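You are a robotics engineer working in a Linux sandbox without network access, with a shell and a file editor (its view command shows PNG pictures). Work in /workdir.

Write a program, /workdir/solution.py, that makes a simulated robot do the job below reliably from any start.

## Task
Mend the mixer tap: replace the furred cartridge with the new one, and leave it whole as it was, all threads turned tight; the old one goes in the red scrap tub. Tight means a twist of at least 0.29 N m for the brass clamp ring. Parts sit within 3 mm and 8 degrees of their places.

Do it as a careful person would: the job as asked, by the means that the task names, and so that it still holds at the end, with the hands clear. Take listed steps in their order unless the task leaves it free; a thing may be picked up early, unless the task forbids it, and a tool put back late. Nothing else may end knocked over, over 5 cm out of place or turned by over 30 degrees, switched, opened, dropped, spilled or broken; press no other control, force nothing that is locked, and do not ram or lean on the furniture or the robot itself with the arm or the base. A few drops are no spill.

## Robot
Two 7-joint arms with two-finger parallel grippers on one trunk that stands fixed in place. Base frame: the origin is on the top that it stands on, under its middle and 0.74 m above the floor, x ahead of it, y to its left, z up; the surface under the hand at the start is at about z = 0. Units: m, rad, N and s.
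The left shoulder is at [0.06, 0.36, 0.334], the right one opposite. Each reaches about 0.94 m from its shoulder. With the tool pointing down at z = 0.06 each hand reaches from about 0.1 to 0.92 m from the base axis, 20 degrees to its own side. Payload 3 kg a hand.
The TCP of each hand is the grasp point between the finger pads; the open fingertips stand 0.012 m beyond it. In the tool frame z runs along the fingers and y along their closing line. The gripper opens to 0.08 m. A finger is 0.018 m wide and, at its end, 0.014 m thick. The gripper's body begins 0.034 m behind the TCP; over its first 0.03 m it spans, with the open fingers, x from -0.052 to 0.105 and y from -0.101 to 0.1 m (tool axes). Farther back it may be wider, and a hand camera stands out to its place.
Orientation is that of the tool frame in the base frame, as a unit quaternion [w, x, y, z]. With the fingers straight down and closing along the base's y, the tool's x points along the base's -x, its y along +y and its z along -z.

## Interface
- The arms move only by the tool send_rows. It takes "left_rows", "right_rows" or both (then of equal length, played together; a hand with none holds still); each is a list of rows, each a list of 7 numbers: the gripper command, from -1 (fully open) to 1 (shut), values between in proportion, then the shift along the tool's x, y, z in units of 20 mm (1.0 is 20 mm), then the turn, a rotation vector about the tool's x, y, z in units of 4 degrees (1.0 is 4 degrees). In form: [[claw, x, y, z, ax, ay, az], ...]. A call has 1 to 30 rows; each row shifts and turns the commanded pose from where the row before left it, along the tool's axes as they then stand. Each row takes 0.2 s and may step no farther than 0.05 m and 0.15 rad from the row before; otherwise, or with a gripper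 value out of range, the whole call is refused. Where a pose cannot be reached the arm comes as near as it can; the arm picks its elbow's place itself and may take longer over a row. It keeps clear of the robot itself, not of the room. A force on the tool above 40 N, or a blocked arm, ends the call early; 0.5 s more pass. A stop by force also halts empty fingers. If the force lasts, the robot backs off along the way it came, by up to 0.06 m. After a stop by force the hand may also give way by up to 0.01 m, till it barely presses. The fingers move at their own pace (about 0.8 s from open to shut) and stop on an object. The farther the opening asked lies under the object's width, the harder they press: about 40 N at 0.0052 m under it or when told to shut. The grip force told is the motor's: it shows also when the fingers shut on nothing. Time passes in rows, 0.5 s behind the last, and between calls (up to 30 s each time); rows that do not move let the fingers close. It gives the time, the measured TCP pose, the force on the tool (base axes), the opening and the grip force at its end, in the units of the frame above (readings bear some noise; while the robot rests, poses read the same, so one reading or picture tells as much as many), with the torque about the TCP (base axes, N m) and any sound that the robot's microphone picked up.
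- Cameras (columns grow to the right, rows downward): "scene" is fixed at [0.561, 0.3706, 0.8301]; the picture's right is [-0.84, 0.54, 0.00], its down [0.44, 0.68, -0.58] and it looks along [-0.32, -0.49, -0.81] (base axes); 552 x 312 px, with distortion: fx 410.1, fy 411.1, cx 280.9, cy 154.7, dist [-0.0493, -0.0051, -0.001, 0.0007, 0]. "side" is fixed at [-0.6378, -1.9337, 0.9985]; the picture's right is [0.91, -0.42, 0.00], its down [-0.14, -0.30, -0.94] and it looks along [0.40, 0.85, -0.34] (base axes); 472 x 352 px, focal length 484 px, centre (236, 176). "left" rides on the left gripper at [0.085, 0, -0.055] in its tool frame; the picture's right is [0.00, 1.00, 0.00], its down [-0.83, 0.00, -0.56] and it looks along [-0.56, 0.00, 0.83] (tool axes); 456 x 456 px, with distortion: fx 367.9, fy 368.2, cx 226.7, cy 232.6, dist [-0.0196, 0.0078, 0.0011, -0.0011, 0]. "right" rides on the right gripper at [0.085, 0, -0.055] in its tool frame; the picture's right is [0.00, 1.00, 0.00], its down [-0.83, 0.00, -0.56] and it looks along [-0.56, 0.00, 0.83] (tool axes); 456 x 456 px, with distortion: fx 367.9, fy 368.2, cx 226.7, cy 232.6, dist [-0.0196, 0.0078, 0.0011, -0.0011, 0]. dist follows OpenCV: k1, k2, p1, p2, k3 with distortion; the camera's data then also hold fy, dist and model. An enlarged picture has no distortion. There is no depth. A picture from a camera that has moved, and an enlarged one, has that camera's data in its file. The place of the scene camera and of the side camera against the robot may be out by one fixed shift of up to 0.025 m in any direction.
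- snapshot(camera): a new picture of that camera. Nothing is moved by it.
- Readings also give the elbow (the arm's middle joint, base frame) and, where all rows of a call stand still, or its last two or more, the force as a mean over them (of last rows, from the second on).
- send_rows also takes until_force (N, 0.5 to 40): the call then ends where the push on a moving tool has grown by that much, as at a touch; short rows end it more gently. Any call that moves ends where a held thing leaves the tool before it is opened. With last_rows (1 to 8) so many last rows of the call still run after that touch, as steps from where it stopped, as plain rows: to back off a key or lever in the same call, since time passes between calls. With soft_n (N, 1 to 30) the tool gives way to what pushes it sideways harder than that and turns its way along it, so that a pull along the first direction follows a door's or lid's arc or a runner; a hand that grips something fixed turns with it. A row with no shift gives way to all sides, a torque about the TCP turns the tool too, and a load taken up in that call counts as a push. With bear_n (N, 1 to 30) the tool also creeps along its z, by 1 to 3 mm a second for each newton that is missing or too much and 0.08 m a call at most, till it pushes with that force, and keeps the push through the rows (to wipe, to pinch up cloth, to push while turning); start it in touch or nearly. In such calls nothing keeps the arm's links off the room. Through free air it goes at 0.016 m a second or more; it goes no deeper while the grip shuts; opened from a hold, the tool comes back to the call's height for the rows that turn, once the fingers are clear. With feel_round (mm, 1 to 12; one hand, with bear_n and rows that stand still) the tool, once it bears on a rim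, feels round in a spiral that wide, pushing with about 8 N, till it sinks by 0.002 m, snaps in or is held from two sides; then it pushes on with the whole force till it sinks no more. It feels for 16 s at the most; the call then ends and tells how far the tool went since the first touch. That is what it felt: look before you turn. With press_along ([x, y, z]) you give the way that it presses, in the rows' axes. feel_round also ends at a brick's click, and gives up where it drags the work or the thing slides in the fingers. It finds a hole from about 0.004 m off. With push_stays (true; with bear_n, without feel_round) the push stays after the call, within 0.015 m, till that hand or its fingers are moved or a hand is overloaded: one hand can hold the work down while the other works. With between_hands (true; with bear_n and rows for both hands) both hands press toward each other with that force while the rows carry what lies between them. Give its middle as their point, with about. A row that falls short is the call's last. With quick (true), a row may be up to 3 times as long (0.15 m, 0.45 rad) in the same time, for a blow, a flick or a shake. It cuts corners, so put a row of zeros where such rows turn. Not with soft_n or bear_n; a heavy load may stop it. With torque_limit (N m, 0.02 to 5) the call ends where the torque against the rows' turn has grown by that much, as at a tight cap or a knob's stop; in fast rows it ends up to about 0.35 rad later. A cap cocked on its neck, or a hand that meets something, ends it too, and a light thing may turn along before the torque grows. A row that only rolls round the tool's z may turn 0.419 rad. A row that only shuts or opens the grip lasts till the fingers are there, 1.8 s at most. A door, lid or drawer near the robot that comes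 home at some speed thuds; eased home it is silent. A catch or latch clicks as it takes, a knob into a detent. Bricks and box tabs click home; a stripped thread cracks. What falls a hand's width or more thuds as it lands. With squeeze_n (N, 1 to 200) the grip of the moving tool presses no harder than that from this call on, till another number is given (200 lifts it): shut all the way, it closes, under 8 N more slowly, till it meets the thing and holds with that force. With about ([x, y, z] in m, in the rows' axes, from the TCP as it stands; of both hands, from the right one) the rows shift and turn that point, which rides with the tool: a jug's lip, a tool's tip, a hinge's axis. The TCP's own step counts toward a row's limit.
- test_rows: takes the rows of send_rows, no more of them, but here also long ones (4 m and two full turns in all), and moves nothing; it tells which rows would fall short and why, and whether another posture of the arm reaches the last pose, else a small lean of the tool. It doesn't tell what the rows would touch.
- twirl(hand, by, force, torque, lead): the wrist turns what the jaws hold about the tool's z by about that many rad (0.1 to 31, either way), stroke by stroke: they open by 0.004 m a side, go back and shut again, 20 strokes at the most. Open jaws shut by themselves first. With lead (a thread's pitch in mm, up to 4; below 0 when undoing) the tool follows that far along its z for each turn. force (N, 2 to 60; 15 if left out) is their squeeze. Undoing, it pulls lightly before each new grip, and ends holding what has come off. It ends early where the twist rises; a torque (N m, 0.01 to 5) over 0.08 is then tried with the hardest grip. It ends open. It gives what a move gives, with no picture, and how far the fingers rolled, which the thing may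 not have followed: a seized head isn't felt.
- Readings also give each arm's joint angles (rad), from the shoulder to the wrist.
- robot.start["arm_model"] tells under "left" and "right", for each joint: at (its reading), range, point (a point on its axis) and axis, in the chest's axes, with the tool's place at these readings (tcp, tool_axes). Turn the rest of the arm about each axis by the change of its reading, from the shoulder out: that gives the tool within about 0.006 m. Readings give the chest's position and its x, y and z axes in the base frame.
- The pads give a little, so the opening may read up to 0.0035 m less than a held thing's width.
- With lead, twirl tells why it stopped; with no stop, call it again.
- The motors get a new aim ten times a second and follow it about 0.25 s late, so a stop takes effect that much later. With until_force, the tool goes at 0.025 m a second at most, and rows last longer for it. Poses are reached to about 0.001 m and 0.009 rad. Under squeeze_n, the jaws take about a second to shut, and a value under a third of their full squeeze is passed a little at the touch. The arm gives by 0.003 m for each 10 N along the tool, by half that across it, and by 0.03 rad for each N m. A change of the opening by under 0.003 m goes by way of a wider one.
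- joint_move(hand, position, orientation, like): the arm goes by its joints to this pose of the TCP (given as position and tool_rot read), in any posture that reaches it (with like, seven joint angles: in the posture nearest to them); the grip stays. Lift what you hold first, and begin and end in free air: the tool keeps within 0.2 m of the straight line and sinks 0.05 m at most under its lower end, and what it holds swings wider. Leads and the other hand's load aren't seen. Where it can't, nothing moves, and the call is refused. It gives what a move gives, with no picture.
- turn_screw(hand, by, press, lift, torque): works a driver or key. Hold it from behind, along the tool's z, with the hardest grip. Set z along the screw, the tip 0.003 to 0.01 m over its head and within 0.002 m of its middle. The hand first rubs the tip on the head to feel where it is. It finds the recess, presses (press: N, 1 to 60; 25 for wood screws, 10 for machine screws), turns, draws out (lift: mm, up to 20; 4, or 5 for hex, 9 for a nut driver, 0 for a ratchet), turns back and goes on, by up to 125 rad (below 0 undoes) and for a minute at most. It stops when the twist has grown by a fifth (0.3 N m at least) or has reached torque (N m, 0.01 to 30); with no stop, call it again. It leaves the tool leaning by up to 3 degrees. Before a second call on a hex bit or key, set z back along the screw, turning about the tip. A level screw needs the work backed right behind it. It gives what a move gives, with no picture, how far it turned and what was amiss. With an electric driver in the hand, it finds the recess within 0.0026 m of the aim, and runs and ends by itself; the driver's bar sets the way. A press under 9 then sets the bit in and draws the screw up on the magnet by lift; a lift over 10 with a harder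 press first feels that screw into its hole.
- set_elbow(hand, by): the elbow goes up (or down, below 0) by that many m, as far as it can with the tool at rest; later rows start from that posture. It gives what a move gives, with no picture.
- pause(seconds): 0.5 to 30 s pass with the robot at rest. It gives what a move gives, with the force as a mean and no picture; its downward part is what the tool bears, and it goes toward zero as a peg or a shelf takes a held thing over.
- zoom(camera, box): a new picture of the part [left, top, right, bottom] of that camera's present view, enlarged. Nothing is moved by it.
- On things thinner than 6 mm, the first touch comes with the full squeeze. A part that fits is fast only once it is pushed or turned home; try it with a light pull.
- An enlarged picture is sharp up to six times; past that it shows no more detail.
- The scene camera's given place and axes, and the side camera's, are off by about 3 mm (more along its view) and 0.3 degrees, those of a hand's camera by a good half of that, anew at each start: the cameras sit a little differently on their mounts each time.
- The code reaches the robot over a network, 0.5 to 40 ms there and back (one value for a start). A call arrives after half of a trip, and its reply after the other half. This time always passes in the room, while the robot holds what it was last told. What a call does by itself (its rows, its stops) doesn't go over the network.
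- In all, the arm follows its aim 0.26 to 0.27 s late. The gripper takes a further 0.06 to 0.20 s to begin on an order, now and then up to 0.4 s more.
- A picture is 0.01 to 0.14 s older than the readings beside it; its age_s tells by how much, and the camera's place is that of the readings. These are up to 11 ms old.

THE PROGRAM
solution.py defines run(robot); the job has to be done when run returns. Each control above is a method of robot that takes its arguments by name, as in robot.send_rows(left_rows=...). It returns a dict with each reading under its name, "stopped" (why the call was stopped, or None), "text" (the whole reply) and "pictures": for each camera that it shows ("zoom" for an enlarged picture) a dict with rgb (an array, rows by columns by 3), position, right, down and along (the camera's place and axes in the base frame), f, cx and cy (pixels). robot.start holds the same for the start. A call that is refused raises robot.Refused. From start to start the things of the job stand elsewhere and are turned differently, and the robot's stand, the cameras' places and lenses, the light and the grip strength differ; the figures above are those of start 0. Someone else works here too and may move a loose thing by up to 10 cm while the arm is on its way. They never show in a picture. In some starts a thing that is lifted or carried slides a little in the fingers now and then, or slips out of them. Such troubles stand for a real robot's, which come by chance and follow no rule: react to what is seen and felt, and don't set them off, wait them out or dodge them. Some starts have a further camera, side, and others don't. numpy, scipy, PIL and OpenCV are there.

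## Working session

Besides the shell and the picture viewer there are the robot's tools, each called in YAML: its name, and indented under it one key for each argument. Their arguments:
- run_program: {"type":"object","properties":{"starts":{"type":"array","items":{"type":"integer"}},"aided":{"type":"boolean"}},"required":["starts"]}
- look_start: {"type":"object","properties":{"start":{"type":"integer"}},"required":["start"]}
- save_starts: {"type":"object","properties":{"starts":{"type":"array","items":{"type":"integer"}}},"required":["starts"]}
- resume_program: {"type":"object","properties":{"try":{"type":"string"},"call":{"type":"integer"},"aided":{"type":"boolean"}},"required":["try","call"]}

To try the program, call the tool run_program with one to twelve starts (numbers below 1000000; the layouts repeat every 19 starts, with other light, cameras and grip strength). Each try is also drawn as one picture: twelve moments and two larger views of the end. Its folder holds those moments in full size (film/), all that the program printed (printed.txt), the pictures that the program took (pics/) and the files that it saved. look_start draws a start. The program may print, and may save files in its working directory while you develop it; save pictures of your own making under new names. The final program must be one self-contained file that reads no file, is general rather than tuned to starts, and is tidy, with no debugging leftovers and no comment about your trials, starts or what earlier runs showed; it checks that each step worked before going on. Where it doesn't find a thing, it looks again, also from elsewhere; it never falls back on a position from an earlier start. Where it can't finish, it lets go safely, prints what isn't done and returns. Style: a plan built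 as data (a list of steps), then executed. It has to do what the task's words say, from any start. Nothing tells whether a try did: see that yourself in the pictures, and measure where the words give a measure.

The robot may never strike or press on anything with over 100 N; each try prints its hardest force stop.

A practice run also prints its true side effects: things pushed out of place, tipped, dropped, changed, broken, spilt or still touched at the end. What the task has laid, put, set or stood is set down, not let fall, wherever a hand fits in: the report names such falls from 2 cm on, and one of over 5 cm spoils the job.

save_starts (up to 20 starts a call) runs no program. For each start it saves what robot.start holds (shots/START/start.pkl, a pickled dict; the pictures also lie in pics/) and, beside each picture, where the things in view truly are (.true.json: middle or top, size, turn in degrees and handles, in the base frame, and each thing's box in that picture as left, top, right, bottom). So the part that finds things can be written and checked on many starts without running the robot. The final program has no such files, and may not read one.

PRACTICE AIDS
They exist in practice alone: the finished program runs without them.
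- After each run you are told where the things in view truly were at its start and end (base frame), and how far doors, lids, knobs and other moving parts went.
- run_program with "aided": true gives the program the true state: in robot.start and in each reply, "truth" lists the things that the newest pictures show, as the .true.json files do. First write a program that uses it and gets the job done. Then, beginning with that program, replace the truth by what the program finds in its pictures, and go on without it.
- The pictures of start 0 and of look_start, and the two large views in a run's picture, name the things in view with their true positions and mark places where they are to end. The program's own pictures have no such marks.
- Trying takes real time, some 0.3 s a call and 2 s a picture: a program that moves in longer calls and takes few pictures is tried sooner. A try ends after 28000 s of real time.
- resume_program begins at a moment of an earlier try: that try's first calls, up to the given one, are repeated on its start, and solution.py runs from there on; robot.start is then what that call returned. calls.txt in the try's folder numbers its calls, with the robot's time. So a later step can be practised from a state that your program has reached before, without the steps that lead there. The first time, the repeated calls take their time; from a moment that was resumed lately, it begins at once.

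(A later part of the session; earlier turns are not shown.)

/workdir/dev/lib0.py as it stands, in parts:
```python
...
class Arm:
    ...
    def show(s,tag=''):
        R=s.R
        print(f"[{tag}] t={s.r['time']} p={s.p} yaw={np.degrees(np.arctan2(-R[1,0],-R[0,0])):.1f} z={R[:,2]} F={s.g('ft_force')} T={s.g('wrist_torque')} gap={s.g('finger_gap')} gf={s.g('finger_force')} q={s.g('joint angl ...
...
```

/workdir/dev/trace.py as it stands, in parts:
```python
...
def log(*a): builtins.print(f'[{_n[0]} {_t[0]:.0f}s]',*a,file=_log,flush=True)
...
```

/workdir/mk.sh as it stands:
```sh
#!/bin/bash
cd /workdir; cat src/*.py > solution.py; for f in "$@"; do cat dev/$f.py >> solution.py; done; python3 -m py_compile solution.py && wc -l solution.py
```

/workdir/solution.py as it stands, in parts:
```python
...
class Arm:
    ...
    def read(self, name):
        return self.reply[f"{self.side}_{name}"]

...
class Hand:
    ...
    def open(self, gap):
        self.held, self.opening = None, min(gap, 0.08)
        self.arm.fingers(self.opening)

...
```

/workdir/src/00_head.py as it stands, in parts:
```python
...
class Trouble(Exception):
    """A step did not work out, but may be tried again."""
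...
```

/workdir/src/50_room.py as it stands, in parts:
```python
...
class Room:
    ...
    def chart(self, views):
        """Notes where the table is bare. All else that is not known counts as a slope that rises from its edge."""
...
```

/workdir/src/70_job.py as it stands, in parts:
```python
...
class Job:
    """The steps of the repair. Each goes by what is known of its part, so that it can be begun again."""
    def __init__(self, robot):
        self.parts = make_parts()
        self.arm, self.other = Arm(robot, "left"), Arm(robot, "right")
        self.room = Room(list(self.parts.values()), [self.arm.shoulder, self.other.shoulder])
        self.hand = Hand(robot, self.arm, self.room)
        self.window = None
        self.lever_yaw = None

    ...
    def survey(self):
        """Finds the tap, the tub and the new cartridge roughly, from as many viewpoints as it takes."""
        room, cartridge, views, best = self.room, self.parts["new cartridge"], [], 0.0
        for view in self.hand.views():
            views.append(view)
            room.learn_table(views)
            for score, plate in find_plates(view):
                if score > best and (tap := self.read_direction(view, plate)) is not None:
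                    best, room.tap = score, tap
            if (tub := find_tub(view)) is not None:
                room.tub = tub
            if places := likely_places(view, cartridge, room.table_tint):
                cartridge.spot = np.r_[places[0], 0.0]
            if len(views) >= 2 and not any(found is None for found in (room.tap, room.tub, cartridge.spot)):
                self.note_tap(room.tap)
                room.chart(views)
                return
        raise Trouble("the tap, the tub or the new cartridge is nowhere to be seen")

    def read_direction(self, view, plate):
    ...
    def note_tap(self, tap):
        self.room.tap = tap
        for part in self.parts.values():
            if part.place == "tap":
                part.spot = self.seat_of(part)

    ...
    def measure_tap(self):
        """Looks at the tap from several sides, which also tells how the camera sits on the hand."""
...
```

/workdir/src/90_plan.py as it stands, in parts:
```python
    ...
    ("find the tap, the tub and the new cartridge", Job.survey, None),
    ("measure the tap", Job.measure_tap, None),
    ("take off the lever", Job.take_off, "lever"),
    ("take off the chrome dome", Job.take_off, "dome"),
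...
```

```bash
s=s.replace("'gap',rep['left_finger_gap'],","'gap',rep['left_finger_gap'],('gf',rep['left_finger_force']) if 'squeeze_n' in k and rows[0][0]==1 else '',")
s=s.replace("_run=run\n",'''def _tr(part):
    t=_T.get(_NAMES.get(part.name,part.name)); return None if t is None else (true_spot(part),t['tilt'])
def _wrapf(name,show):
    f=globals()[name]
    def g(*a):
        r=f(*a); log(name,*show(a,r)); return r
    globals()[name]=g
def _hand(a,r):
    v,part,pose,foot,twist=a; t=_tr(part)
    return part.name,'shift',(1000*r[0]).round(1),round(r[1],1),'seen',round(r[2],2),*(() if t is None else ('true',(1000*(axes(pose).T@(t[0][:3]-pose[:3])-foot)).round(1),round(wrap(t[0][3]-pose[3]-twist),1),'tilt',t[1]))
_wrapf('measure_in_hand',_hand)
_wrapf('measure',lambda a,r:(a[1].name,r[0],'seen',round(r[1],2),'was',a[1].spot,'true',_tr(a[1])))
_wrapf('measure_on_tap',lambda a,r:(a[1].name,'rise',round(1000*r[0],1),'seen',round(r[1],2),'true',_tr(a[1])))
_wrapf('find_tub',lambda a,r:(r,_T.get('red scrap tub',{}).get('centre')))
_wrapf('adjust_tap',lambda a,r:(len(a[0]),r))
_wrapf('find_plates',lambda a,r:([(round(s,1),p.round(3)) for s,p in r],))
def _tagged(cls,name):
    f=getattr(cls,name)
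    def g(s,*a):
        old=_tag[0]; _tag[0]=name+''.join(' '+x.name for x in a if isinstance(x,Part))
        try: return f(s,*a)
        finally:
            _tag[0]=old
            if name=='find_window': log('window',s.window)
    setattr(cls,name,g)
for _m in ('sees_on_tap','find','pick_up','find_tub','over_tub','find_window'): _tagged(Job,_m)
_tagged(Hand,'look_at_load')
_run=run
''')
s=s.replace("for t in rep.get('truth') or []: _T[t['name']]=t","""for t in rep.get('truth') or []:
                o=_T.get(t['name']); h=_job[0].hand.held
                if o and norm(np.array(o['centre'])-t['centre'])>0.006 and not(h and _NAMES.get(h.name,h.name)==t['name']) and (o['centre'][2]<0.05 or t['centre'][2]<0.05): log('MOVED',t['name'],o['centre'],'->',t['centre'],t['yaw'],'tilt',t['tilt'])
                _T[t['name']]=t""")
open('/workdir/dev/trace.py','w').write(s)
E
./mk.sh trace; python3 -c "
import pickle;R=pickle.load(open('/tmp/R.pkl','rb'));print(set(k for r in R for k in r['tr']))"
cat > /tmp/a.py <<'E'
exec(open('dev/vis.py').read())
R=pickle.load(open('/tmp/R.pkl','rb'))
for i,r in enumerate(R):
    if r['tag'].startswith(('close','find')) and r['kind']=='snapshot':
        name=r['tag'].split(' ',1)[1]; t=tspot(r,name); v=View(r['pic'],r['mount']); p=PARTS[name]
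        if t is None: continue
        c=likely_places(v,p,r['tint']); d=[round(1000*norm(x[:2]-t[:2])) for x in c]
        if not d or d[0]>8 or len(d)>2: print(r['run'][4:],r['tag'].ljust(24),d)
for run in ('016_start1','016_start6'):
  for r in pics(run)[:5]:
    if r['kind']=='snapshot': print(run,[(round(s,1),p) for s,p in find_plates(View(r['pic']))])
E
python3 /tmp/a.py
```

```text
1516 solution.py
{'little shampoo bottle', 'red scrap tub', 'red stop ring', 'furred cartridge', 'leaflet', 'mixer lever', 'new cartridge', 'brass clamp ring', 'chrome dome'}
start1 find chrome dome         [1, 158, 148, 110, 171, 241, 162, 162]
start1 close chrome dome        [2, 144, 92, 149, 191, 193]
start1 find lever               [3, 72, 229, 176, 188, 245, 293]
start1 close lever              [3, 131, 170, 75, 128]
start2 find chrome dome         [0, 89, 242, 162, 112, 297]
start2 close chrome dome        [2, 140, 83, 149]
start2 find lever               [2, 106, 223, 222, 68, 171, 227, 226]
start2 find lever               [2, 106, 68, 222, 222, 172, 163, 186]
start2 close lever              [2, 137, 77, 182, 137, 189]
start3 find chrome dome         [1, 110, 135, 198]
start3 close chrome dome        [2, 97, 121, 86]
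start3 find lever               [2, 204, 213, 219, 70, 160, 87, 271]
start3 close lever              [2, 187, 190, 134, 85, 69]
start5 find chrome dome         [1, 244, 246, 142, 147, 146, 301, 297]
start5 close chrome dome        [2, 147, 143, 187, 184]
start5 find lever               [2, 62, 226, 146, 102, 107, 149, 244]
start5 close lever              [3, 94, 69, 68, 91]
start8 find chrome dome         [1, 97, 248, 90, 157, 305]
start8 close chrome dome        [3, 180, 95, 131]
start8 find chrome dome         [0, 98, 247, 90, 155, 153, 156, 152]
start8 close chrome dome        [2, 159, 92, 131]
start8 find lever               [2, 59, 109, 245, 183, 154, 235, 163]
start8 close lever              [2, 69, 129, 167, 132]
016_start1 [(np.float64(6.2), array([ -0.04,  -0.02,   0.  , -80.87])), (np.float64(5.7), array([0.77, 0.11, 0.  , 1.94])), (np.float64(5.5), array([ 0.75,  0.13,  0.  , 85.96])), (np.float64(5.3), array([  0.75,   0.04,   0.  , -94.04]))]
016_start1 [(np.float64(6.7), array([ 0.06, -0.2 ,  0.  ,  0.12])), (np.float64(6.6), array([-0.05, -0.44,  0.  , 90.  ])), (np.float64(6.2), array([  -0.03,   -0.47,    0.  , -176.46])), (np.float64(5.8), array([  0.55,  -0.34,   0.  , 108.43]))]
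016_start1 [(np.float64(5.9), array([ 0.76,  0.11,  0.  , 66.37])), (np.float64(5.8), array([  0.74,   0.08,   0.  , -85.07])), (np.float64(5.7), array([ -0.04,  -0.02,   0.  , -80.87])), (np.float64(5.7), array([0.77, 0.11, 0.  , 2.86]))]
016_start1 [(np.float64(7.7), array([  0.06,  -0.2 ,   0.  , 180.  ])), (np.float64(6.6), array([  -0.03,   -0.46,    0.  , -179.03])), (np.float64(6.6), array([  0.05,  -0.21,   0.  , 168.11])), (np.float64(6.5), array([-0.06, -0.44,  0.  , 90.  ]))]
016_start6 [(np.float64(6.3), array([  0.36,  -0.29,   0.  , -14.04])), (np.float64(6.2), array([ -0.05,  -0.02,   0.  , -82.15])), (np.float64(5.8), array([  0.72,   0.09,   0.  , -87.09])), (np.float64(5.7), array([ 0.72,  0.08,  0.  , 38.85]))]
016_start6 [(np.float64(6.7), array([   0.06,   -0.2 ,    0.  , -180.  ])), (np.float64(5.4), array([  0.04,  -0.21,   0.  , -14.48])), (np.float64(5.4), array([  -0.02,   -0.2 ,    0.  , -175.87])), (np.float64(5.4), array([-0.04, -0.14,  0.  , 73.25]))]
016_start6 [(np.float64(6.3), array([ -0.05,  -0.04,   0.  , 112.69])), (np.float64(6.3), array([ -0.04,  -0.02,   0.  , -83.  ])), (np.float64(6.2), array([  0.36,  -0.29,   0.  , -13.39])), (np.float64(6.1), array([ -0.04,  -0.05,   0.  , 141.95]))]
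016_start6 [(np.float64(6.7), array([ 0.06, -0.2 ,  0.  ,  0.  ])), (np.float64(5.7), array([ -0.07,  -0.07,   0.  , -84.14])), (np.float64(5.6), array([  0.05,  -0.21,   0.  , -10.66])), (np.float64(5.6), array([ -0.03,  -0.21,   0.  , -99.13]))]
016_start6 [(np.float64(6.2), array([  0.36,  -0.29,   0.  , -13.39])), (np.float64(6.1), array([ -0.04,  -0.02,   0.  , -80.05])), (np.float64(5.8), array([  0.73,   0.12,   0.  , -29.25])), (np.float64(5.7), array([ 0.73,  0.08,  0.  , 39.39]))]
```

```bash
cd /workdir; python3 - <<'E'
import sys; sys.path.insert(0,'/workdir/dev'); from ed import *
sub('70_job','''        self.window = None
''','''        self.least_views = 2
        self.window = None
''')
sub('70_job','''        """Finds the tap, the tub and the new cartridge roughly, from as many viewpoints as it takes."""
        room, cartridge, views, best = self.room, self.parts["new cartridge"], [], 0.0
''','''        """Finds the tap, the tub and the new cartridge, from as many viewpoints as it takes."""
        room, cartridge, views, best = self.room, self.parts["new cartridge"], [], 0.0
''')
sub('70_job','''            if len(views) >= 2 and not any(found is None for found in (room.tap, room.tub, cartridge.spot)):
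                self.note_tap(room.tap)
                room.chart(views)
                return
        raise Trouble("the tap, the tub or the new cartridge is nowhere to be seen")
''','''            missing = any(found is None for found in (room.tap, room.tub, cartridge.spot))
            if len(views) >= self.least_views and not missing:
                break
        self.least_views += 1
        if not views or missing:
            raise Trouble("the tap, the tub or the new cartridge is nowhere to be seen")
        self.note_tap(room.tap)
        room.chart(views)
        self.measure_tap()
''')
sub('90_plan','''    ("measure the tap", Job.measure_tap, None),
''','')
E
./mk.sh trace
```

```text
1520 solution.py
```

run_program:
  starts: [7,1]
  aided: true

```text
start 7: the program crashed; ended at 7 s after 2 calls; force stops 0; side effects: none; picture: runs/017_start7/film.png
truly, at the start (base frame, m): new cartridge middle [0.209, -0.041, 0.036], turned 81.0 degrees; chrome dome middle [0.34, 0.0, 0.12], turned -90.0 degrees; mixer lever middle [0.306, 0.0, 0.155], turned -90.0 degrees; red scrap tub top [0.055, -0.16, 0.004], turned 96.0 degrees; leaflet middle [0.54, -0.044, 0.133], turned -107.0 degrees
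truly, at the end (base frame, m): new cartridge middle [0.209, -0.041, 0.036], turned 81.0 degrees; chrome dome middle [0.34, 0.0, 0.12], turned -90.0 degrees; mixer lever middle [0.306, 0.0, 0.155], turned -90.0 degrees; red scrap tub top [0.055, -0.16, 0.004], turned 96.0 degrees
Traceback (most recent call last):
  File "solution.py", line 1519, in run
    try: _run(_Robot(robot))
         ~~~~^^^^^^^^^^^^^^^
  File "solution.py", line 1442, in run
    if not carry_out(job, action, part):
           ~~~~~~~~~^^^^^^^^^^^^^^^^^^^
  File "solution.py", line 1431, in carry_out
    action(job, job.parts[part]) if part else action(job)
                                              ~~~~~~^^^^^
  File "solution.py", line 1017, in survey
    for view in self.hand.views():
                ~~~~~~~~~~~~~~~^^
  File "solution.py", line 983, in views
    yield look()
          ~~~~^^
  File "solution.py", line 974, in look_from
    if joints is None or self.arm.aim[2] < 0.3 or not self.arm.jump(pose, joints):
                                                      ~~~~~~~~~~~~~^^^^^^^^^^^^^^
  File "solution.py", line 218, in jump
    self.note(self.robot.joint_move(hand=self.side, position=[float(v) for v in pose[:3]],
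              ~~~~~~~~~~~~~~~~~~~~~^^^^^^^^^^^^^^^^^^^^^^^^^^^^^^^^^^^^^^^^^^^^^^^^^^^^^^^
  File "solution.py", line 1473, in call
    if o and norm(np.array(o['centre'])-t['centre'])>0.006 and not(h and _NAMES.get(h.name,h.name)==t['name']) and (o['centre'][2]<0.05 or t['centre'][2]<0.05): log('MOVED',t['name'],o['centre'],'->',t['centre'],t['yaw'],'tilt',t['tilt'])
                           ~^^^^^^^^^^
KeyError: 'centre'

start 1: the program crashed; ended at 7 s after 2 calls; force stops 0; side effects: none; picture: runs/017_start1/film.png
truly, at the start (base frame, m): new cartridge middle [0.236, 0.018, 0.036], turned -62.0 degrees; chrome dome middle [0.06, -0.2, 0.12], turned 90.0 degrees; mixer lever middle [0.093, -0.2, 0.155], turned 90.0 degrees; red scrap tub top [0.345, -0.04, 0.004], turned -84.0 degrees
truly, at the end (base frame, m): new cartridge middle [0.236, 0.018, 0.036], turned -62.0 degrees; chrome dome middle [0.06, -0.2, 0.12], turned 90.0 degrees; mixer lever middle [0.093, -0.2, 0.155], turned 90.0 degrees; red scrap tub top [0.345, -0.04, 0.004], turned -84.0 degrees
Traceback (most recent call last):
  File "solution.py", line 1519, in run
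    try: _run(_Robot(robot))
         ~~~~^^^^^^^^^^^^^^^
  File "solution.py", line 1442, in run
    if not carry_out(job, action, part):
           ~~~~~~~~~^^^^^^^^^^^^^^^^^^^
  File "solution.py", line 1431, in carry_out
    action(job, job.parts[part]) if part else action(job)
                                              ~~~~~~^^^^^
  File "solution.py", line 1017, in survey
    for view in self.hand.views():
                ~~~~~~~~~~~~~~~^^
  File "solution.py", line 983, in views
    yield look()
          ~~~~^^
  File "solution.py", line 974, in look_from
    if joints is None or self.arm.aim[2] < 0.3 or not self.arm.jump(pose, joints):
                                                      ~~~~~~~~~~~~~^^^^^^^^^^^^^^
  File "solution.py", line 218, in jump
    self.note(self.robot.joint_move(hand=self.side, position=[float(v) for v in pose[:3]],
              ~~~~~~~~~~~~~~~~~~~~~^^^^^^^^^^^^^^^^^^^^^^^^^^^^^^^^^^^^^^^^^^^^^^^^^^^^^^^
  File "solution.py", line 1473, in call
    if o and norm(np.array(o['centre'])-t['centre'])>0.006 and not(h and _NAMES.get(h.name,h.name)==t['name']) and (o['centre'][2]<0.05 or t['centre'][2]<0.05): log('MOVED',t['name'],o['centre'],'->',t['centre'],t['yaw'],'tilt',t['tilt'])
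                           ~^^^^^^^^^^
KeyError: 'centre'
```

```bash
cd /workdir; sed -i "s/^                o=_T.get(t\['name'\]); h=/                t.setdefault('centre',t.get('top')); o=_T.get(t['name']); h=/" dev/trace.py; ./mk.sh trace
```

```text
1520 solution.py
```

run_program:
  starts: [7,1]
  aided: true

```text
start 7: the program crashed; ended at 24 s after 12 calls; force stops 0; side effects: none; picture: runs/018_start7/film.png
truly, at the start (base frame, m): new cartridge middle [0.209, -0.041, 0.036], turned 81.0 degrees; chrome dome middle [0.34, 0.0, 0.12], turned -90.0 degrees; mixer lever middle [0.306, 0.0, 0.155], turned -90.0 degrees; red scrap tub top [0.055, -0.16, 0.004], turned 96.0 degrees; leaflet middle [0.54, -0.044, 0.133], turned -107.0 degrees
truly, at the end (base frame, m): new cartridge middle [0.209, -0.041, 0.036], turned 81.0 degrees; chrome dome middle [0.34, 0.0, 0.12], turned -90.0 degrees; mixer lever middle [0.306, 0.0, 0.155], turned -90.0 degrees; red scrap tub top [0.055, -0.16, 0.004], turned 96.0 degrees; leaflet middle [0.54, -0.044, 0.133], turned -107.0 degrees; red scrap tub middle [0.055, -0.16, 0.02], turned -84.0 degrees
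Traceback (most recent call last):
  File "solution.py", line 1519, in run
    try: _run(_Robot(robot))
         ~~~~^^^^^^^^^^^^^^^
  File "solution.py", line 1442, in run
    if not carry_out(job, action, part):
           ~~~~~~~~~^^^^^^^^^^^^^^^^^^^
  File "solution.py", line 1431, in carry_out
    action(job, job.parts[part]) if part else action(job)
                                              ~~~~~~^^^^^
  File "solution.py", line 1035, in survey
    self.measure_tap()
    ~~~~~~~~~~~~~~~~^^
  File "solution.py", line 1061, in measure_tap
    views.append(self.hand.zoom(self.hand.snapshot(), tap[:3] + 0.03 * UP, 0.1))
                                ~~~~~~~~~~~~~~~~~~^^
  File "solution.py", line 951, in snapshot
    self.arm.hold_still()
    ~~~~~~~~~~~~~~~~~~~^^
  File "solution.py", line 167, in hold_still
    self.send([[self.claw, 0, 0, 0, 0, 0, 0]] * rows, **options)
    ~~~~~~~~~^^^^^^^^^^^^^^^^^^^^^^^^^^^^^^^^^^^^^^^^^^^^^^^^^^^
  File "solution.py", line 138, in send
    self.note(self.robot.send_rows(**{f"{self.side}_rows": rows}, **options))
              ~~~~~~~~~~~~~~~~~~~~^^^^^^^^^^^^^^^^^^^^^^^^^^^^^^^^^^^^^^^^^^
  File "solution.py", line 1473, in call
    if o and norm(np.array(o['centre'])-t['centre'])>0.006 and not(h and _NAMES.get(h.name,h.name)==t['name']) and (o['centre'][2]<0.05 or t['centre'][2]<0.05): log('MOVED',t['name'],o['centre'],'->',t['centre'],t['yaw'],'tilt',t['tilt'])
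                                                                                                                                                                                                                                    ~^^^^^^^^
KeyError: 'tilt'

start 1: the program crashed; ended at 26 s after 24 calls; force stops 0; side effects: none; picture: runs/018_start1/film.png
truly, at the start (base frame, m): new cartridge middle [0.236, 0.018, 0.036], turned -62.0 degrees; chrome dome middle [0.06, -0.2, 0.12], turned 90.0 degrees; mixer lever middle [0.093, -0.2, 0.155], turned 90.0 degrees; red scrap tub top [0.345, -0.04, 0.004], turned -84.0 degrees
truly, at the end (base frame, m): new cartridge middle [0.236, 0.018, 0.036], turned -62.0 degrees; chrome dome middle [0.06, -0.2, 0.12], turned 90.0 degrees; mixer lever middle [0.093, -0.2, 0.155], turned 90.0 degrees; red scrap tub top [0.345, -0.04, 0.004], turned -84.0 degrees; leaflet middle [-0.225, -0.171, 0.133], turned 84.0 degrees; red scrap tub middle [0.345, -0.04, 0.02], turned 96.0 degrees
Traceback (most recent call last):
  File "solution.py", line 1519, in run
    try: _run(_Robot(robot))
         ~~~~^^^^^^^^^^^^^^^
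  File "solution.py", line 1442, in run
    if not carry_out(job, action, part):
           ~~~~~~~~~^^^^^^^^^^^^^^^^^^^
  File "solution.py", line 1431, in carry_out
    action(job, job.parts[part]) if part else action(job)
                                              ~~~~~~^^^^^
  File "solution.py", line 1035, in survey
    self.measure_tap()
    ~~~~~~~~~~~~~~~~^^
  File "solution.py", line 1061, in measure_tap
    views.append(self.hand.zoom(self.hand.snapshot(), tap[:3] + 0.03 * UP, 0.1))
                                ~~~~~~~~~~~~~~~~~~^^
  File "solution.py", line 951, in snapshot
    self.arm.hold_still()
    ~~~~~~~~~~~~~~~~~~~^^
  File "solution.py", line 167, in hold_still
    self.send([[self.claw, 0, 0, 0, 0, 0, 0]] * rows, **options)
    ~~~~~~~~~^^^^^^^^^^^^^^^^^^^^^^^^^^^^^^^^^^^^^^^^^^^^^^^^^^^
  File "solution.py", line 138, in send
    self.note(self.robot.send_rows(**{f"{self.side}_rows": rows}, **options))
              ~~~~~~~~~~~~~~~~~~~~^^^^^^^^^^^^^^^^^^^^^^^^^^^^^^^^^^^^^^^^^^
  File "solution.py", line 1473, in call
    if o and norm(np.array(o['centre'])-t['centre'])>0.006 and not(h and _NAMES.get(h.name,h.name)==t['name']) and (o['centre'][2]<0.05 or t['centre'][2]<0.05): log('MOVED',t['name'],o['centre'],'->',t['centre'],t['yaw'],'tilt',t['tilt'])
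                                                                                                                                                                                                                                    ~^^^^^^^^
KeyError: 'tilt'
```

```bash
cd /workdir; python3 - <<'E'
s=open('dev/trace.py').read()
s=s.replace("                t.setdefault('centre',t.get('top')); o=","                if 'tilt' not in t or 'centre' not in t: continue\n                o=")
s=s.replace("r=f(*a); log(name,*show(a,r)); return r","r=f(*a)\n        try: log(name,*show(a,r))\n        except Exception as e: log('TRACE',name,repr(e))\n        return r")
open('dev/trace.py','w').write(s)
E
./mk.sh trace; python3 -m pyflakes solution.py 2>&1 | head; cut -c1-250 runs/018_start1/log.txt | head -40
```

```text
1524 solution.py
python3.13: No module named pyflakes
[0 0s] ## move the other arm out of the way
[1 2s]      join 0  [ 0.4817 -0.0582  0.4405] [0. 0. 0.] F [0.3, 0.4, 0.7] T -0.01 gap 0.08    q[ 0.7  0.1  0.1  1.7 -0.   1.4  0.8] 
[1 2s] ## find the tap, the tub and the new cartridge
[2 6s]      join 0  [0.3644 0.0857 0.4905] [-44.9  27.9  -0. ] F [0.8, 0.7, 0.7] T 0.01 gap 0.08    q[-0.9  0.5  2.   1.8 -0.3  2.1  0.4] 
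[3 7s]      send 2  [0.3644 0.0854 0.4903] [-45.   28.1   0. ] F [0.0, -0.14, 0.16] T 0.03 gap 0.08     
[4 7s] find_plates [(np.float64(5.7), array([0.772, 0.11 , 0.   , 2.862])), (np.float64(5.5), array([ 0.753,  0.131,  0.   , 85.347])), (np.float64(5.4), array([ -0.041,  -0.031,   0.   , 127.073])), (np.float64(5.3), array([  0.746,   0.043,   0.   
[4 7s] find_tub [ 0.3433 -0.044   0.     95.8261] [0.345, -0.04, 0.004]
[5 13s]      join 0  [ 0.2191 -0.1314  0.4922] [-79.9  25.9   0.2] F [0.4, -0.5, -0.4] T -0.03 gap 0.08    q[ 0.3  0.5  1.3  1.3 -0.4  2.1  0.2] 
[6 14s]      send 2  [ 0.2192 -0.1312  0.4922] [-79.7  25.9   0.2] F [0.35, -0.2, -0.17] T 0.0 gap 0.08     
[7 14s] find_plates [(np.float64(7.9), array([   0.06,   -0.2 ,    0.  , -180.  ])), (np.float64(6.7), array([  -0.031,   -0.466,    0.   , -178.26 ])), (np.float64(6.6), array([-0.053, -0.444,  0.   , 90.   ])), (np.float64(6.0), array([  -0.071,   
[8 14s] find_tub [ 0.3424 -0.0418  0.     95.8167] [0.345, -0.04, 0.004]
[9 14s]    test: fall short: row 9, 10, 11, 12, 13, 14, 15 (row 9: the arm would meet the other arm; short by 0.005 m and 0.017 rad; no clear postu
[10 14s]    test: fall short: row 19, 20, 21, 22, 23, 24 (row 19: the arm would meet the other arm; short by 0.067 m and 0.0 rad; no clear posture r
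[11 14s]    test: fall short: row 19, 20, 21, 22, 23, 24, 25 (row 19: the arm would meet the other arm; short by 0.004 m and 0.0 rad; no clear postu
[12 14s]    test: fall short: row 19, 20, 21, 22, 23, 24, 25 (row 19: the arm would meet the other arm; short by 0.047 m and 0.017 rad; no clear pos
[14 22s]      send 12  [ 0.0158 -0.1595  0.3005] [-39.8   8.1   0. ] F [0.5, -0.4, 0.4] T 0.01 gap 0.08    q[-0.2 -0.   1.8  2.1  0.1  1.1  0.9] 
[15 23s]      send 2  [ 0.0156 -0.1595  0.3005] [-39.8   7.9   0. ] F [0.12, 0.1, 0.01] T -0.01 gap 0.08     
[18 23s]    test: fall short: row 12, 15 (row 12: the arm would meet the other arm; short by 0.03 m and 0.0 rad; no clear posture reaches the last p
[19 23s]    test: fall short: row 17, 18, 19, 20 (row 17: the arm would meet the other arm; short by 0.017 m and 0.0 rad; no clear posture reaches t
[20 23s]    test: fall short: row 19, 20, 22 (row 19: the arm would meet the other arm; short by 0.01 m and 0.0 rad; no clear posture reaches the la
[21 23s]    test: fall short: row 18, 19, 20, 21, 22 (row 18: the arm would meet the other arm; short by 0.066 m and 0.035 rad; no clear posture rea
[23 25s] MOVED red scrap tub [0.345, -0.04, 0.004] -> [0.345, -0.04, 0.02] 96.0 tilt 0
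[23 25s]      send 7  [ 0.0601 -0.1404  0.2993] [-90.1   8.1  -0.2] F [0.3, 0.6, 0.0] T 0.0 gap 0.08    q[-0.2  0.1  1.8  2.2 -0.1  1.2  0.1] 
[24 26s] Traceback (most recent call last):
  File "solution.py", line 1519, in run
    try: _run(_Robot(robot))
         ~~~~^^^^^^^^^^^^^^^
  File "solution.py", line 1442, in run
    if not carry_out(job, action, part):
           ~~~~~~~~~^^^^^^^^^^^^^^^^^^^
  File "solution.py", line 1431, in carry_out
    action(job, job.parts[part]) if part else action(job)
                                              ~~~~~~^^^^^
  File "solution.py", line 1035, in survey
    self.measure_tap()
    ~~~~~~~~~~~~~~~~^^
  File "solution.py", line 1061, in measure_tap
    views.append(self.hand.zoom(self.hand.snapshot(), tap[:3] + 0.03 * UP, 0.1))
                                ~~~~~~~~~~~~~~~~~~^^
  File "solution.py", line 951, in snapshot
```

run_program:
  starts: [7,1]
  aided: true

```text
start 7: the program ran to its end; ended at 649 s after 525 calls; force stops 0; side effects: none; picture: runs/019_start7/film.png
truly, at the start (base frame, m): new cartridge middle [0.209, -0.041, 0.036], turned 81.0 degrees; chrome dome middle [0.34, 0.0, 0.12], turned -90.0 degrees; mixer lever middle [0.306, 0.0, 0.155], turned -90.0 degrees; red scrap tub top [0.055, -0.16, 0.004], turned 96.0 degrees; leaflet middle [0.54, -0.044, 0.133], turned -107.0 degrees
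truly, at the end (base frame, m): new cartridge middle [0.339, 0.0, 0.117], turned -91.0 degrees; chrome dome middle [0.34, 0.0, 0.12], turned -117.0 degrees; mixer lever middle [0.307, 0.0, 0.153], turned -90.0 degrees; furred cartridge middle [0.055, -0.161, 0.04], turned -128.0 degrees; red scrap tub top [0.055, -0.16, 0.004], turned 96.0 degrees; leaflet middle [0.54, -0.044, 0.133], turned -107.0 degrees; red scrap tub middle [0.055, -0.16, 0.02], turned -84.0 degrees
  the new cartridge has to be taken anew
  tightened to 0.41 N m
The tap is mended.

start 1: the program ran to its end; ended at 700 s after 607 calls; force stops 0; side effects: none; picture: runs/019_start1/film.png
truly, at the start (base frame, m): new cartridge middle [0.236, 0.018, 0.036], turned -62.0 degrees; chrome dome middle [0.06, -0.2, 0.12], turned 90.0 degrees; mixer lever middle [0.093, -0.2, 0.155], turned 90.0 degrees; red scrap tub top [0.345, -0.04, 0.004], turned -84.0 degrees
truly, at the end (base frame, m): new cartridge middle [0.061, -0.2, 0.117], turned 90.0 degrees; chrome dome middle [0.06, -0.2, 0.12], turned 100.0 degrees; mixer lever middle [0.093, -0.205, 0.156], turned 82.0 degrees; furred cartridge middle [0.347, -0.041, 0.04], turned 106.0 degrees; red scrap tub top [0.345, -0.04, 0.004], turned -84.0 degrees; leaflet middle [-0.225, -0.171, 0.133], turned 84.0 degrees; red scrap tub middle [0.345, -0.04, 0.02], turned 96.0 degrees
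  tightened to 0.39 N m
The tap is mended.
```

```bash
cd /workdir && ls && ls runs | tail -20 && wc -l src/*.py dev/*.py && cat mk.sh
```

```text
__pycache__
dev
mk.sh
pics
runs
shots
solution.py
src
start0
014_start17
014_start2
014_start4
014_start5
015_start0
015_start4
016_start1
016_start2
016_start3
016_start4
016_start5
016_start6
016_start7
016_start8
017_start1
017_start7
018_start1
018_start7
019_start1
019_start7
    28 src/00_head.py
   212 src/10_arm.py
    92 src/20_view.py
   135 src/30_tap.py
   210 src/40_parts.py
   104 src/50_room.py
   205 src/60_hand.py
   415 src/70_job.py
    45 src/90_plan.py
    18 dev/aid.py
    36 dev/c1.py
     5 dev/devhead.py
    13 dev/e1.py
    12 dev/e10.py
    29 dev/e11.py
    21 dev/e2.py
     9 dev/e3.py
    27 dev/e4.py
    27 dev/e5.py
    15 dev/e6.py
    14 dev/e7.py
    27 dev/e8.py
    19 dev/e9.py
     9 dev/ed.py
    20 dev/geo.py
    23 dev/kin.py
    15 dev/ld.py
    93 dev/lib0.py
     8 dev/mont.py
    12 dev/sm.py
    10 dev/t_ik.py
    78 dev/trace.py
    21 dev/vis.py
  2007 total
#!/bin/bash
cd /workdir; cat src/*.py > solution.py; for f in "$@"; do cat dev/$f.py >> solution.py; done; python3 -m py_compile solution.py && wc -l solution.py
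```

```bash
cd /workdir && cat src/00_head.py src/10_arm.py src/20_view.py
```

```text
"""Replaces the cartridge of a mixer tap with one arm, guided by that hand's camera and by touch.

A pose is the array [x, y, z, yaw, pitch, roll] (m and degrees; all angles zero: fingers straight down,
the camera on the side of the base's -x). Yaw is never wrapped, so that the wrist turns the right way round.
"""
import re
from dataclasses import dataclass
from functools import partial
from itertools import islice, permutations, product

import cv2
import numpy as np
from scipy import ndimage
from scipy.optimize import least_squares
from scipy.spatial.transform import Rotation


class Trouble(Exception):
    """A step did not work out, but may be tried again."""


class NoWay(Trouble):
    """None of the poses asked for is both clear and in reach."""


class Lost(Trouble):
    """A part is not where it was thought to be."""


# ---------------------------------------------------------------- geometry

DOWN = np.diag([-1.0, 1.0, -1.0])
UP = np.array([0.0, 0.0, 1.0])
CAMERA_AT = np.array([0.085, 0.0, -0.056])


def pose_at(xy, z, yaw, pitch=0.0, roll=0.0):
    return np.array([xy[0], xy[1], z, yaw, pitch, roll], float)


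def changed(pose, **new):
    pose = np.array(pose, float)
    for name, value in new.items():
        pose[("x", "y", "z", "yaw", "pitch", "roll").index(name)] = value
    return pose


def axes(pose):
    return Rotation.from_euler("ZYX", pose[3:], degrees=True).as_matrix() @ DOWN


def heading(degrees):
    return np.array([np.cos(np.radians(degrees)), np.sin(np.radians(degrees))])


def bearing(vector):
    return float(np.degrees(np.arctan2(vector[1], vector[0])))


def wrap(degrees, near=0.0, period=360.0):
    return near + (degrees - near + period / 2) % period - period / 2


def turn_z(degrees):
    return Rotation.from_euler("z", degrees, degrees=True).as_matrix()


def norm(vector):
    return float(np.linalg.norm(vector))


def subdivide(path, step, turn):
    """The poses along a path, no more than step (m) and turn (degrees) apart."""
    poses = [path[0]]
    for a, b in zip(path, path[1:]):
        count = int(np.ceil(max(norm(b[:3] - a[:3]) / step, norm(b[3:] - a[3:]) / turn) - 1e-9))
        poses += [a + (b - a) * (i + 1) / count for i in range(count)]
    return poses


# ---------------------------------------------------------------- the arm

class Arm:
    """One arm: its readings, its moves and its kinematics."""

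    def __init__(self, robot, side):
        self.robot, self.side = robot, side
        self.outward = 1.0 if side == "left" else -1.0
        self.reply = robot.start
        self.claw = -1.0
        self.heard = ""
        model, chest = robot.start["arm_model"][side], np.array(robot.start["chest position"])
        self.zero = np.array(model["at"])
        self.low, self.high = np.array(model["range"]).T
        self.points = np.array(model["point"]) + chest
        self.lines = np.array(model["axis"]) / np.linalg.norm(model["axis"], axis=1, keepdims=True)
        self.tip = np.array(model["tcp"]) + chest
        self.tip_axes = Rotation.from_matrix(np.array(model["tool_axes"]).T).as_matrix()
        self.shoulder = self.points[0]
        self.aim = np.zeros(6)
        self.aim = self.pose

    def read(self, name):
        return self.reply[f"{self.side}_{name}"]

    @property
    def pose(self):
        w, x, y, z = self.read("tool_rot")
        angles = (Rotation.from_quat([x, y, z, w]) * Rotation.from_matrix(DOWN)).as_euler("ZYX", degrees=True)
        angles[0] = wrap(angles[0], self.aim[3])
        return np.r_[self.read("position"), angles]

    @property
    def gap(self):
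        return self.read("finger_gap")

    @property
    def force(self):
        return np.array(self.reply.get(f"{self.side}_mean force", self.read("ft_force")))

    @property
    def stopped(self):
        return self.reply["stopped"] or ""

    def note(self, reply):
        self.reply = reply
        self.heard += " " + str(reply.get("heard", ""))

    def rows(self, poses):
        rows = []
        for a, b in zip(poses, poses[1:]):
            shift = axes(a).T @ (b[:3] - a[:3]) / 0.02
            turn = Rotation.from_matrix(axes(a).T @ axes(b)).as_rotvec(degrees=True) / 4
            rows.append([float(v) for v in (self.claw, *shift, *turn)])
        return rows

    def send(self, rows, **options):
        self.note(self.robot.send_rows(**{f"{self.side}_rows": rows}, **options))

    def move(self, *path, step=0.035, turn=7.5, **options):
        """Goes along the path. Tells whether it came to its end."""
        poses = subdivide([self.aim, *path], step, turn)
        for first in range(0, len(poses) - 1, 30):
            stretch = poses[first:first + 31]
            self.send(self.rows(stretch), **options)
            self.aim = stretch[-1]
            miss = self.pose - self.aim
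            if self.stopped or "out of reach" in self.reply["text"] or norm(miss[:3]) > 0.012 or norm(miss[3:]) > 5:
                self.aim = self.pose
                return False
            if "soft_n" in options or "bear_n" in options:
                self.aim = self.pose
        return True

    def settle(self, goal, within=0.0008):
        """Goes to a pose nearby, and corrects it by its reading."""
        self.move(goal, step=0.01)
        for _ in range(4):
            miss = goal - self.pose
            if norm(miss[:2]) < within and abs(miss[2]) < 0.001 and norm(miss[3:]) < 0.8:
                break
            self.aim = goal - 0.8 * miss
            self.move(goal)
        self.aim = goal.copy()

    def hold_still(self, rows=2, **options):
        self.send([[self.claw, 0, 0, 0, 0, 0, 0]] * rows, **options)

    def fingers(self, gap, squeeze=200):
        self.claw = float(np.clip(1 - gap / 0.04, -1, 1))
        self.send([[self.claw, 0, 0, 0, 0, 0, 0]], squeeze_n=squeeze)

    def rehearse(self, path):
        """Tries a path without moving. Gives the last pose that is in reach and the robot's objection, if any."""
        fineness = 1.0
        while len(poses := subdivide([self.aim, *path], 0.08 * fineness, 5 * fineness)) > 31:
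            fineness *= 1.25
        if len(poses) < 2:
            return self.aim, ""
        text = self.robot.test_rows(**{f"{self.side}_rows": self.rows(poses)})["text"]
        short = re.search(r"fall short: row (\d+)", text)
        return (poses[int(short.group(1)) - 1], text) if short else (poses[-1], "")

    def forward(self, joints):
        """The TCP, the tool's axes, and a point and a direction of each joint's axis."""
        turn, shift, points, lines = np.eye(3), np.zeros(3), [], []
        steps = Rotation.from_rotvec(self.lines * (joints - self.zero)[:, None]).as_matrix()
        for point, line, step in zip(self.points, self.lines, steps):
            points.append(turn @ point + shift)
            lines.append(turn @ line)
            shift = shift + turn @ (point - step @ point)
            turn = turn @ step
        return turn @ self.tip + shift, turn @ self.tip_axes, np.array(points), np.array(lines)

    def posture(self, pose, swing):
        """Joint angles for a pose, with the elbow swung outward by about that many degrees; None if there are none."""
        reach = bearing(pose[:2] - self.shoulder[:2])
        guess = np.radians([-self.outward * reach - 80, swing, 95, 130, 0, 60, self.outward * (pose[3] - reach)])
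        wanted = axes(pose)

        def miss(joints):
            tip, tool, points, _ = self.forward(joints)
            line = (points[4] - points[0]) / norm(points[4] - points[0])
            beside = np.cross(UP, line) * self.outward
            elbow = points[3] - points[0]
            swung = np.arctan2(elbow @ beside, elbow @ np.cross(line, beside) * self.outward)
            return np.r_[tip - pose[:3], 0.3 * Rotation.from_matrix(wanted @ tool.T).as_rotvec(),
                         0.003 * (swung - np.radians(swing))]

        low, high = self.low + 0.03, self.high - 0.03
        fit = least_squares(miss, np.clip(guess, low + 0.01, high - 0.01), bounds=(low, high), max_nfev=60)
        return fit.x if norm(fit.fun[:6]) < 0.002 else None

    def jump(self, pose, joints):
        """Goes by the joints to a pose, in the posture nearest to the given one. Tells whether it did."""
        x, y, z, w = Rotation.from_matrix(axes(pose)).as_quat()
        try:
            self.note(self.robot.joint_move(hand=self.side, position=[float(v) for v in pose[:3]],
                                            orientation=[float(v) for v in (w, x, y, z)],
                                            like=[float(v) for v in joints]))
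        except self.robot.Refused:
            return False
        self.aim = pose.copy()
        if self.stopped:
            self.aim = self.pose
        return not self.stopped

    def park(self, azimuth=63.0):
        """Turns the whole arm away to its own side, with the upper arm upright."""
        joints = np.radians([-azimuth, -3, 0, 123, 0, 60, 0])
        tip = self.forward(joints)[0]
        return self.jump(pose_at(tip, max(tip[2], 0.34), azimuth * self.outward), joints)

    def natural_yaw(self, xy):
        return bearing(np.asarray(xy)[:2] - self.shoulder[:2])

    def yaw_near(self, yaw, xy):
        """The same yaw, written as the turn that the wrist can make at that place."""
        return wrap(yaw, self.natural_yaw(xy) - 80 * self.outward)

# ---------------------------------------------------------------- pictures

class View:
    """A picture with its camera's geometry. The mount is the camera's small shift (m) and turn (rad) on the hand."""

    def __init__(self, picture, mount=np.zeros(6)):
        self.picture = picture
        self.rgb = np.asarray(picture["rgb"], np.float32)
        self.focal = np.array([picture["f"], picture.get("fy") or picture["f"]])
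        self.middle = np.array([picture["cx"], picture["cy"]]) - 0.5
        self.lens = np.zeros(5) if picture.get("dist") is None else np.array(picture["dist"], float)
        self.size = np.array(self.rgb.shape[1::-1])
        self.remount(mount)

    def remount(self, mount):
        given = np.column_stack([self.picture[name] for name in ("right", "down", "along")])
        self.eye = np.array(self.picture["position"]) + given @ mount[:3]
        self.axes = given @ Rotation.from_rotvec(mount[3:]).as_matrix()

    def project(self, points):
        local = (np.asarray(points) - self.eye) @ self.axes
        x, y = np.moveaxis(np.clip(local[..., :2] / np.maximum(local[..., 2:], 1e-3), -2, 2), -1, 0)
        k1, k2, p1, p2, k3 = self.lens
        r2 = x * x + y * y
        swell = 1 + r2 * (k1 + r2 * (k2 + r2 * k3))
        bent = np.stack([x * swell + 2 * p1 * x * y + p2 * (r2 + 2 * x * x),
                         y * swell + 2 * p2 * x * y + p1 * (r2 + 2 * y * y)], axis=-1)
        return self.middle + self.focal * bent

    def on_level(self, pixels, z):
        """The points at height z that are seen at these pixels."""
        flat = (np.reshape(pixels, (-1, 1, 2)) - self.middle) / self.focal
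        flat = cv2.undistortPoints(flat, np.eye(3), self.lens).reshape(-1, 2)
        rays = np.c_[flat, np.ones(len(flat))] @ self.axes.T
        return self.eye + rays * ((z - self.eye[2]) / np.minimum(rays[:, 2], -1e-3))[:, None]

    def shows(self, points, border=2):
        pixels = self.project(points)
        return np.all((pixels >= border) & (pixels <= self.size - 1 - border), axis=-1)

    def colours(self, points, image=None):
        return sample(self.rgb if image is None else image, self.project(points))

    def box_round(self, point, radius):
        """The square of the picture that holds a ball, for an enlargement."""
        half = np.clip(self.focal[0] * radius / max((point - self.eye) @ self.axes[:, 2], 0.02), 38, min(self.size) / 2)
        centre = np.clip(self.project(point), half, self.size - half)
        return [int(round(v)) for v in (*(centre - half), *(centre + half))]


def sample(image, pixels):
    """The image's values at fractional pixels, for an array of pixels of any shape."""
    flat = np.asarray(pixels, np.float32).reshape(-1, 2)
    padded = np.resize(flat, (-(-len(flat) // 512), 512, 2))
    values = cv2.remap(image, padded, None, cv2.INTER_LINEAR, borderMode=cv2.BORDER_REPLICATE)
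    return values.reshape(-1, *image.shape[2:])[:len(flat)].reshape(*np.shape(pixels)[:-1], *image.shape[2:])


def patch(centre, half, step):
    """A level square of points round a centre."""
    offsets = np.arange(-round(half / step), round(half / step) + 1) * step
    return np.asarray(centre) + np.stack(np.broadcast_arrays(offsets[:, None], offsets[None, :], 0.0), axis=-1)


def log_rgb(rgb):
    return np.moveaxis(np.log(np.maximum(rgb, 0) + 8), -1, 0)


def brightness(rgb):
    return log_rgb(rgb).mean(axis=0)


def redness(rgb):
    red, green, blue = log_rgb(rgb)
    return red - np.maximum(green, blue)


def blueness(rgb):
    red, green, blue = log_rgb(rgb)
    return blue - (red + green) / 2


def yellowness(rgb):
    red, green, blue = log_rgb(rgb)
    return np.minimum(red, green) - blue


def tint(rgb):
    red, green, blue = log_rgb(rgb)
    return np.stack([red - green, blue - green], axis=-1)
```

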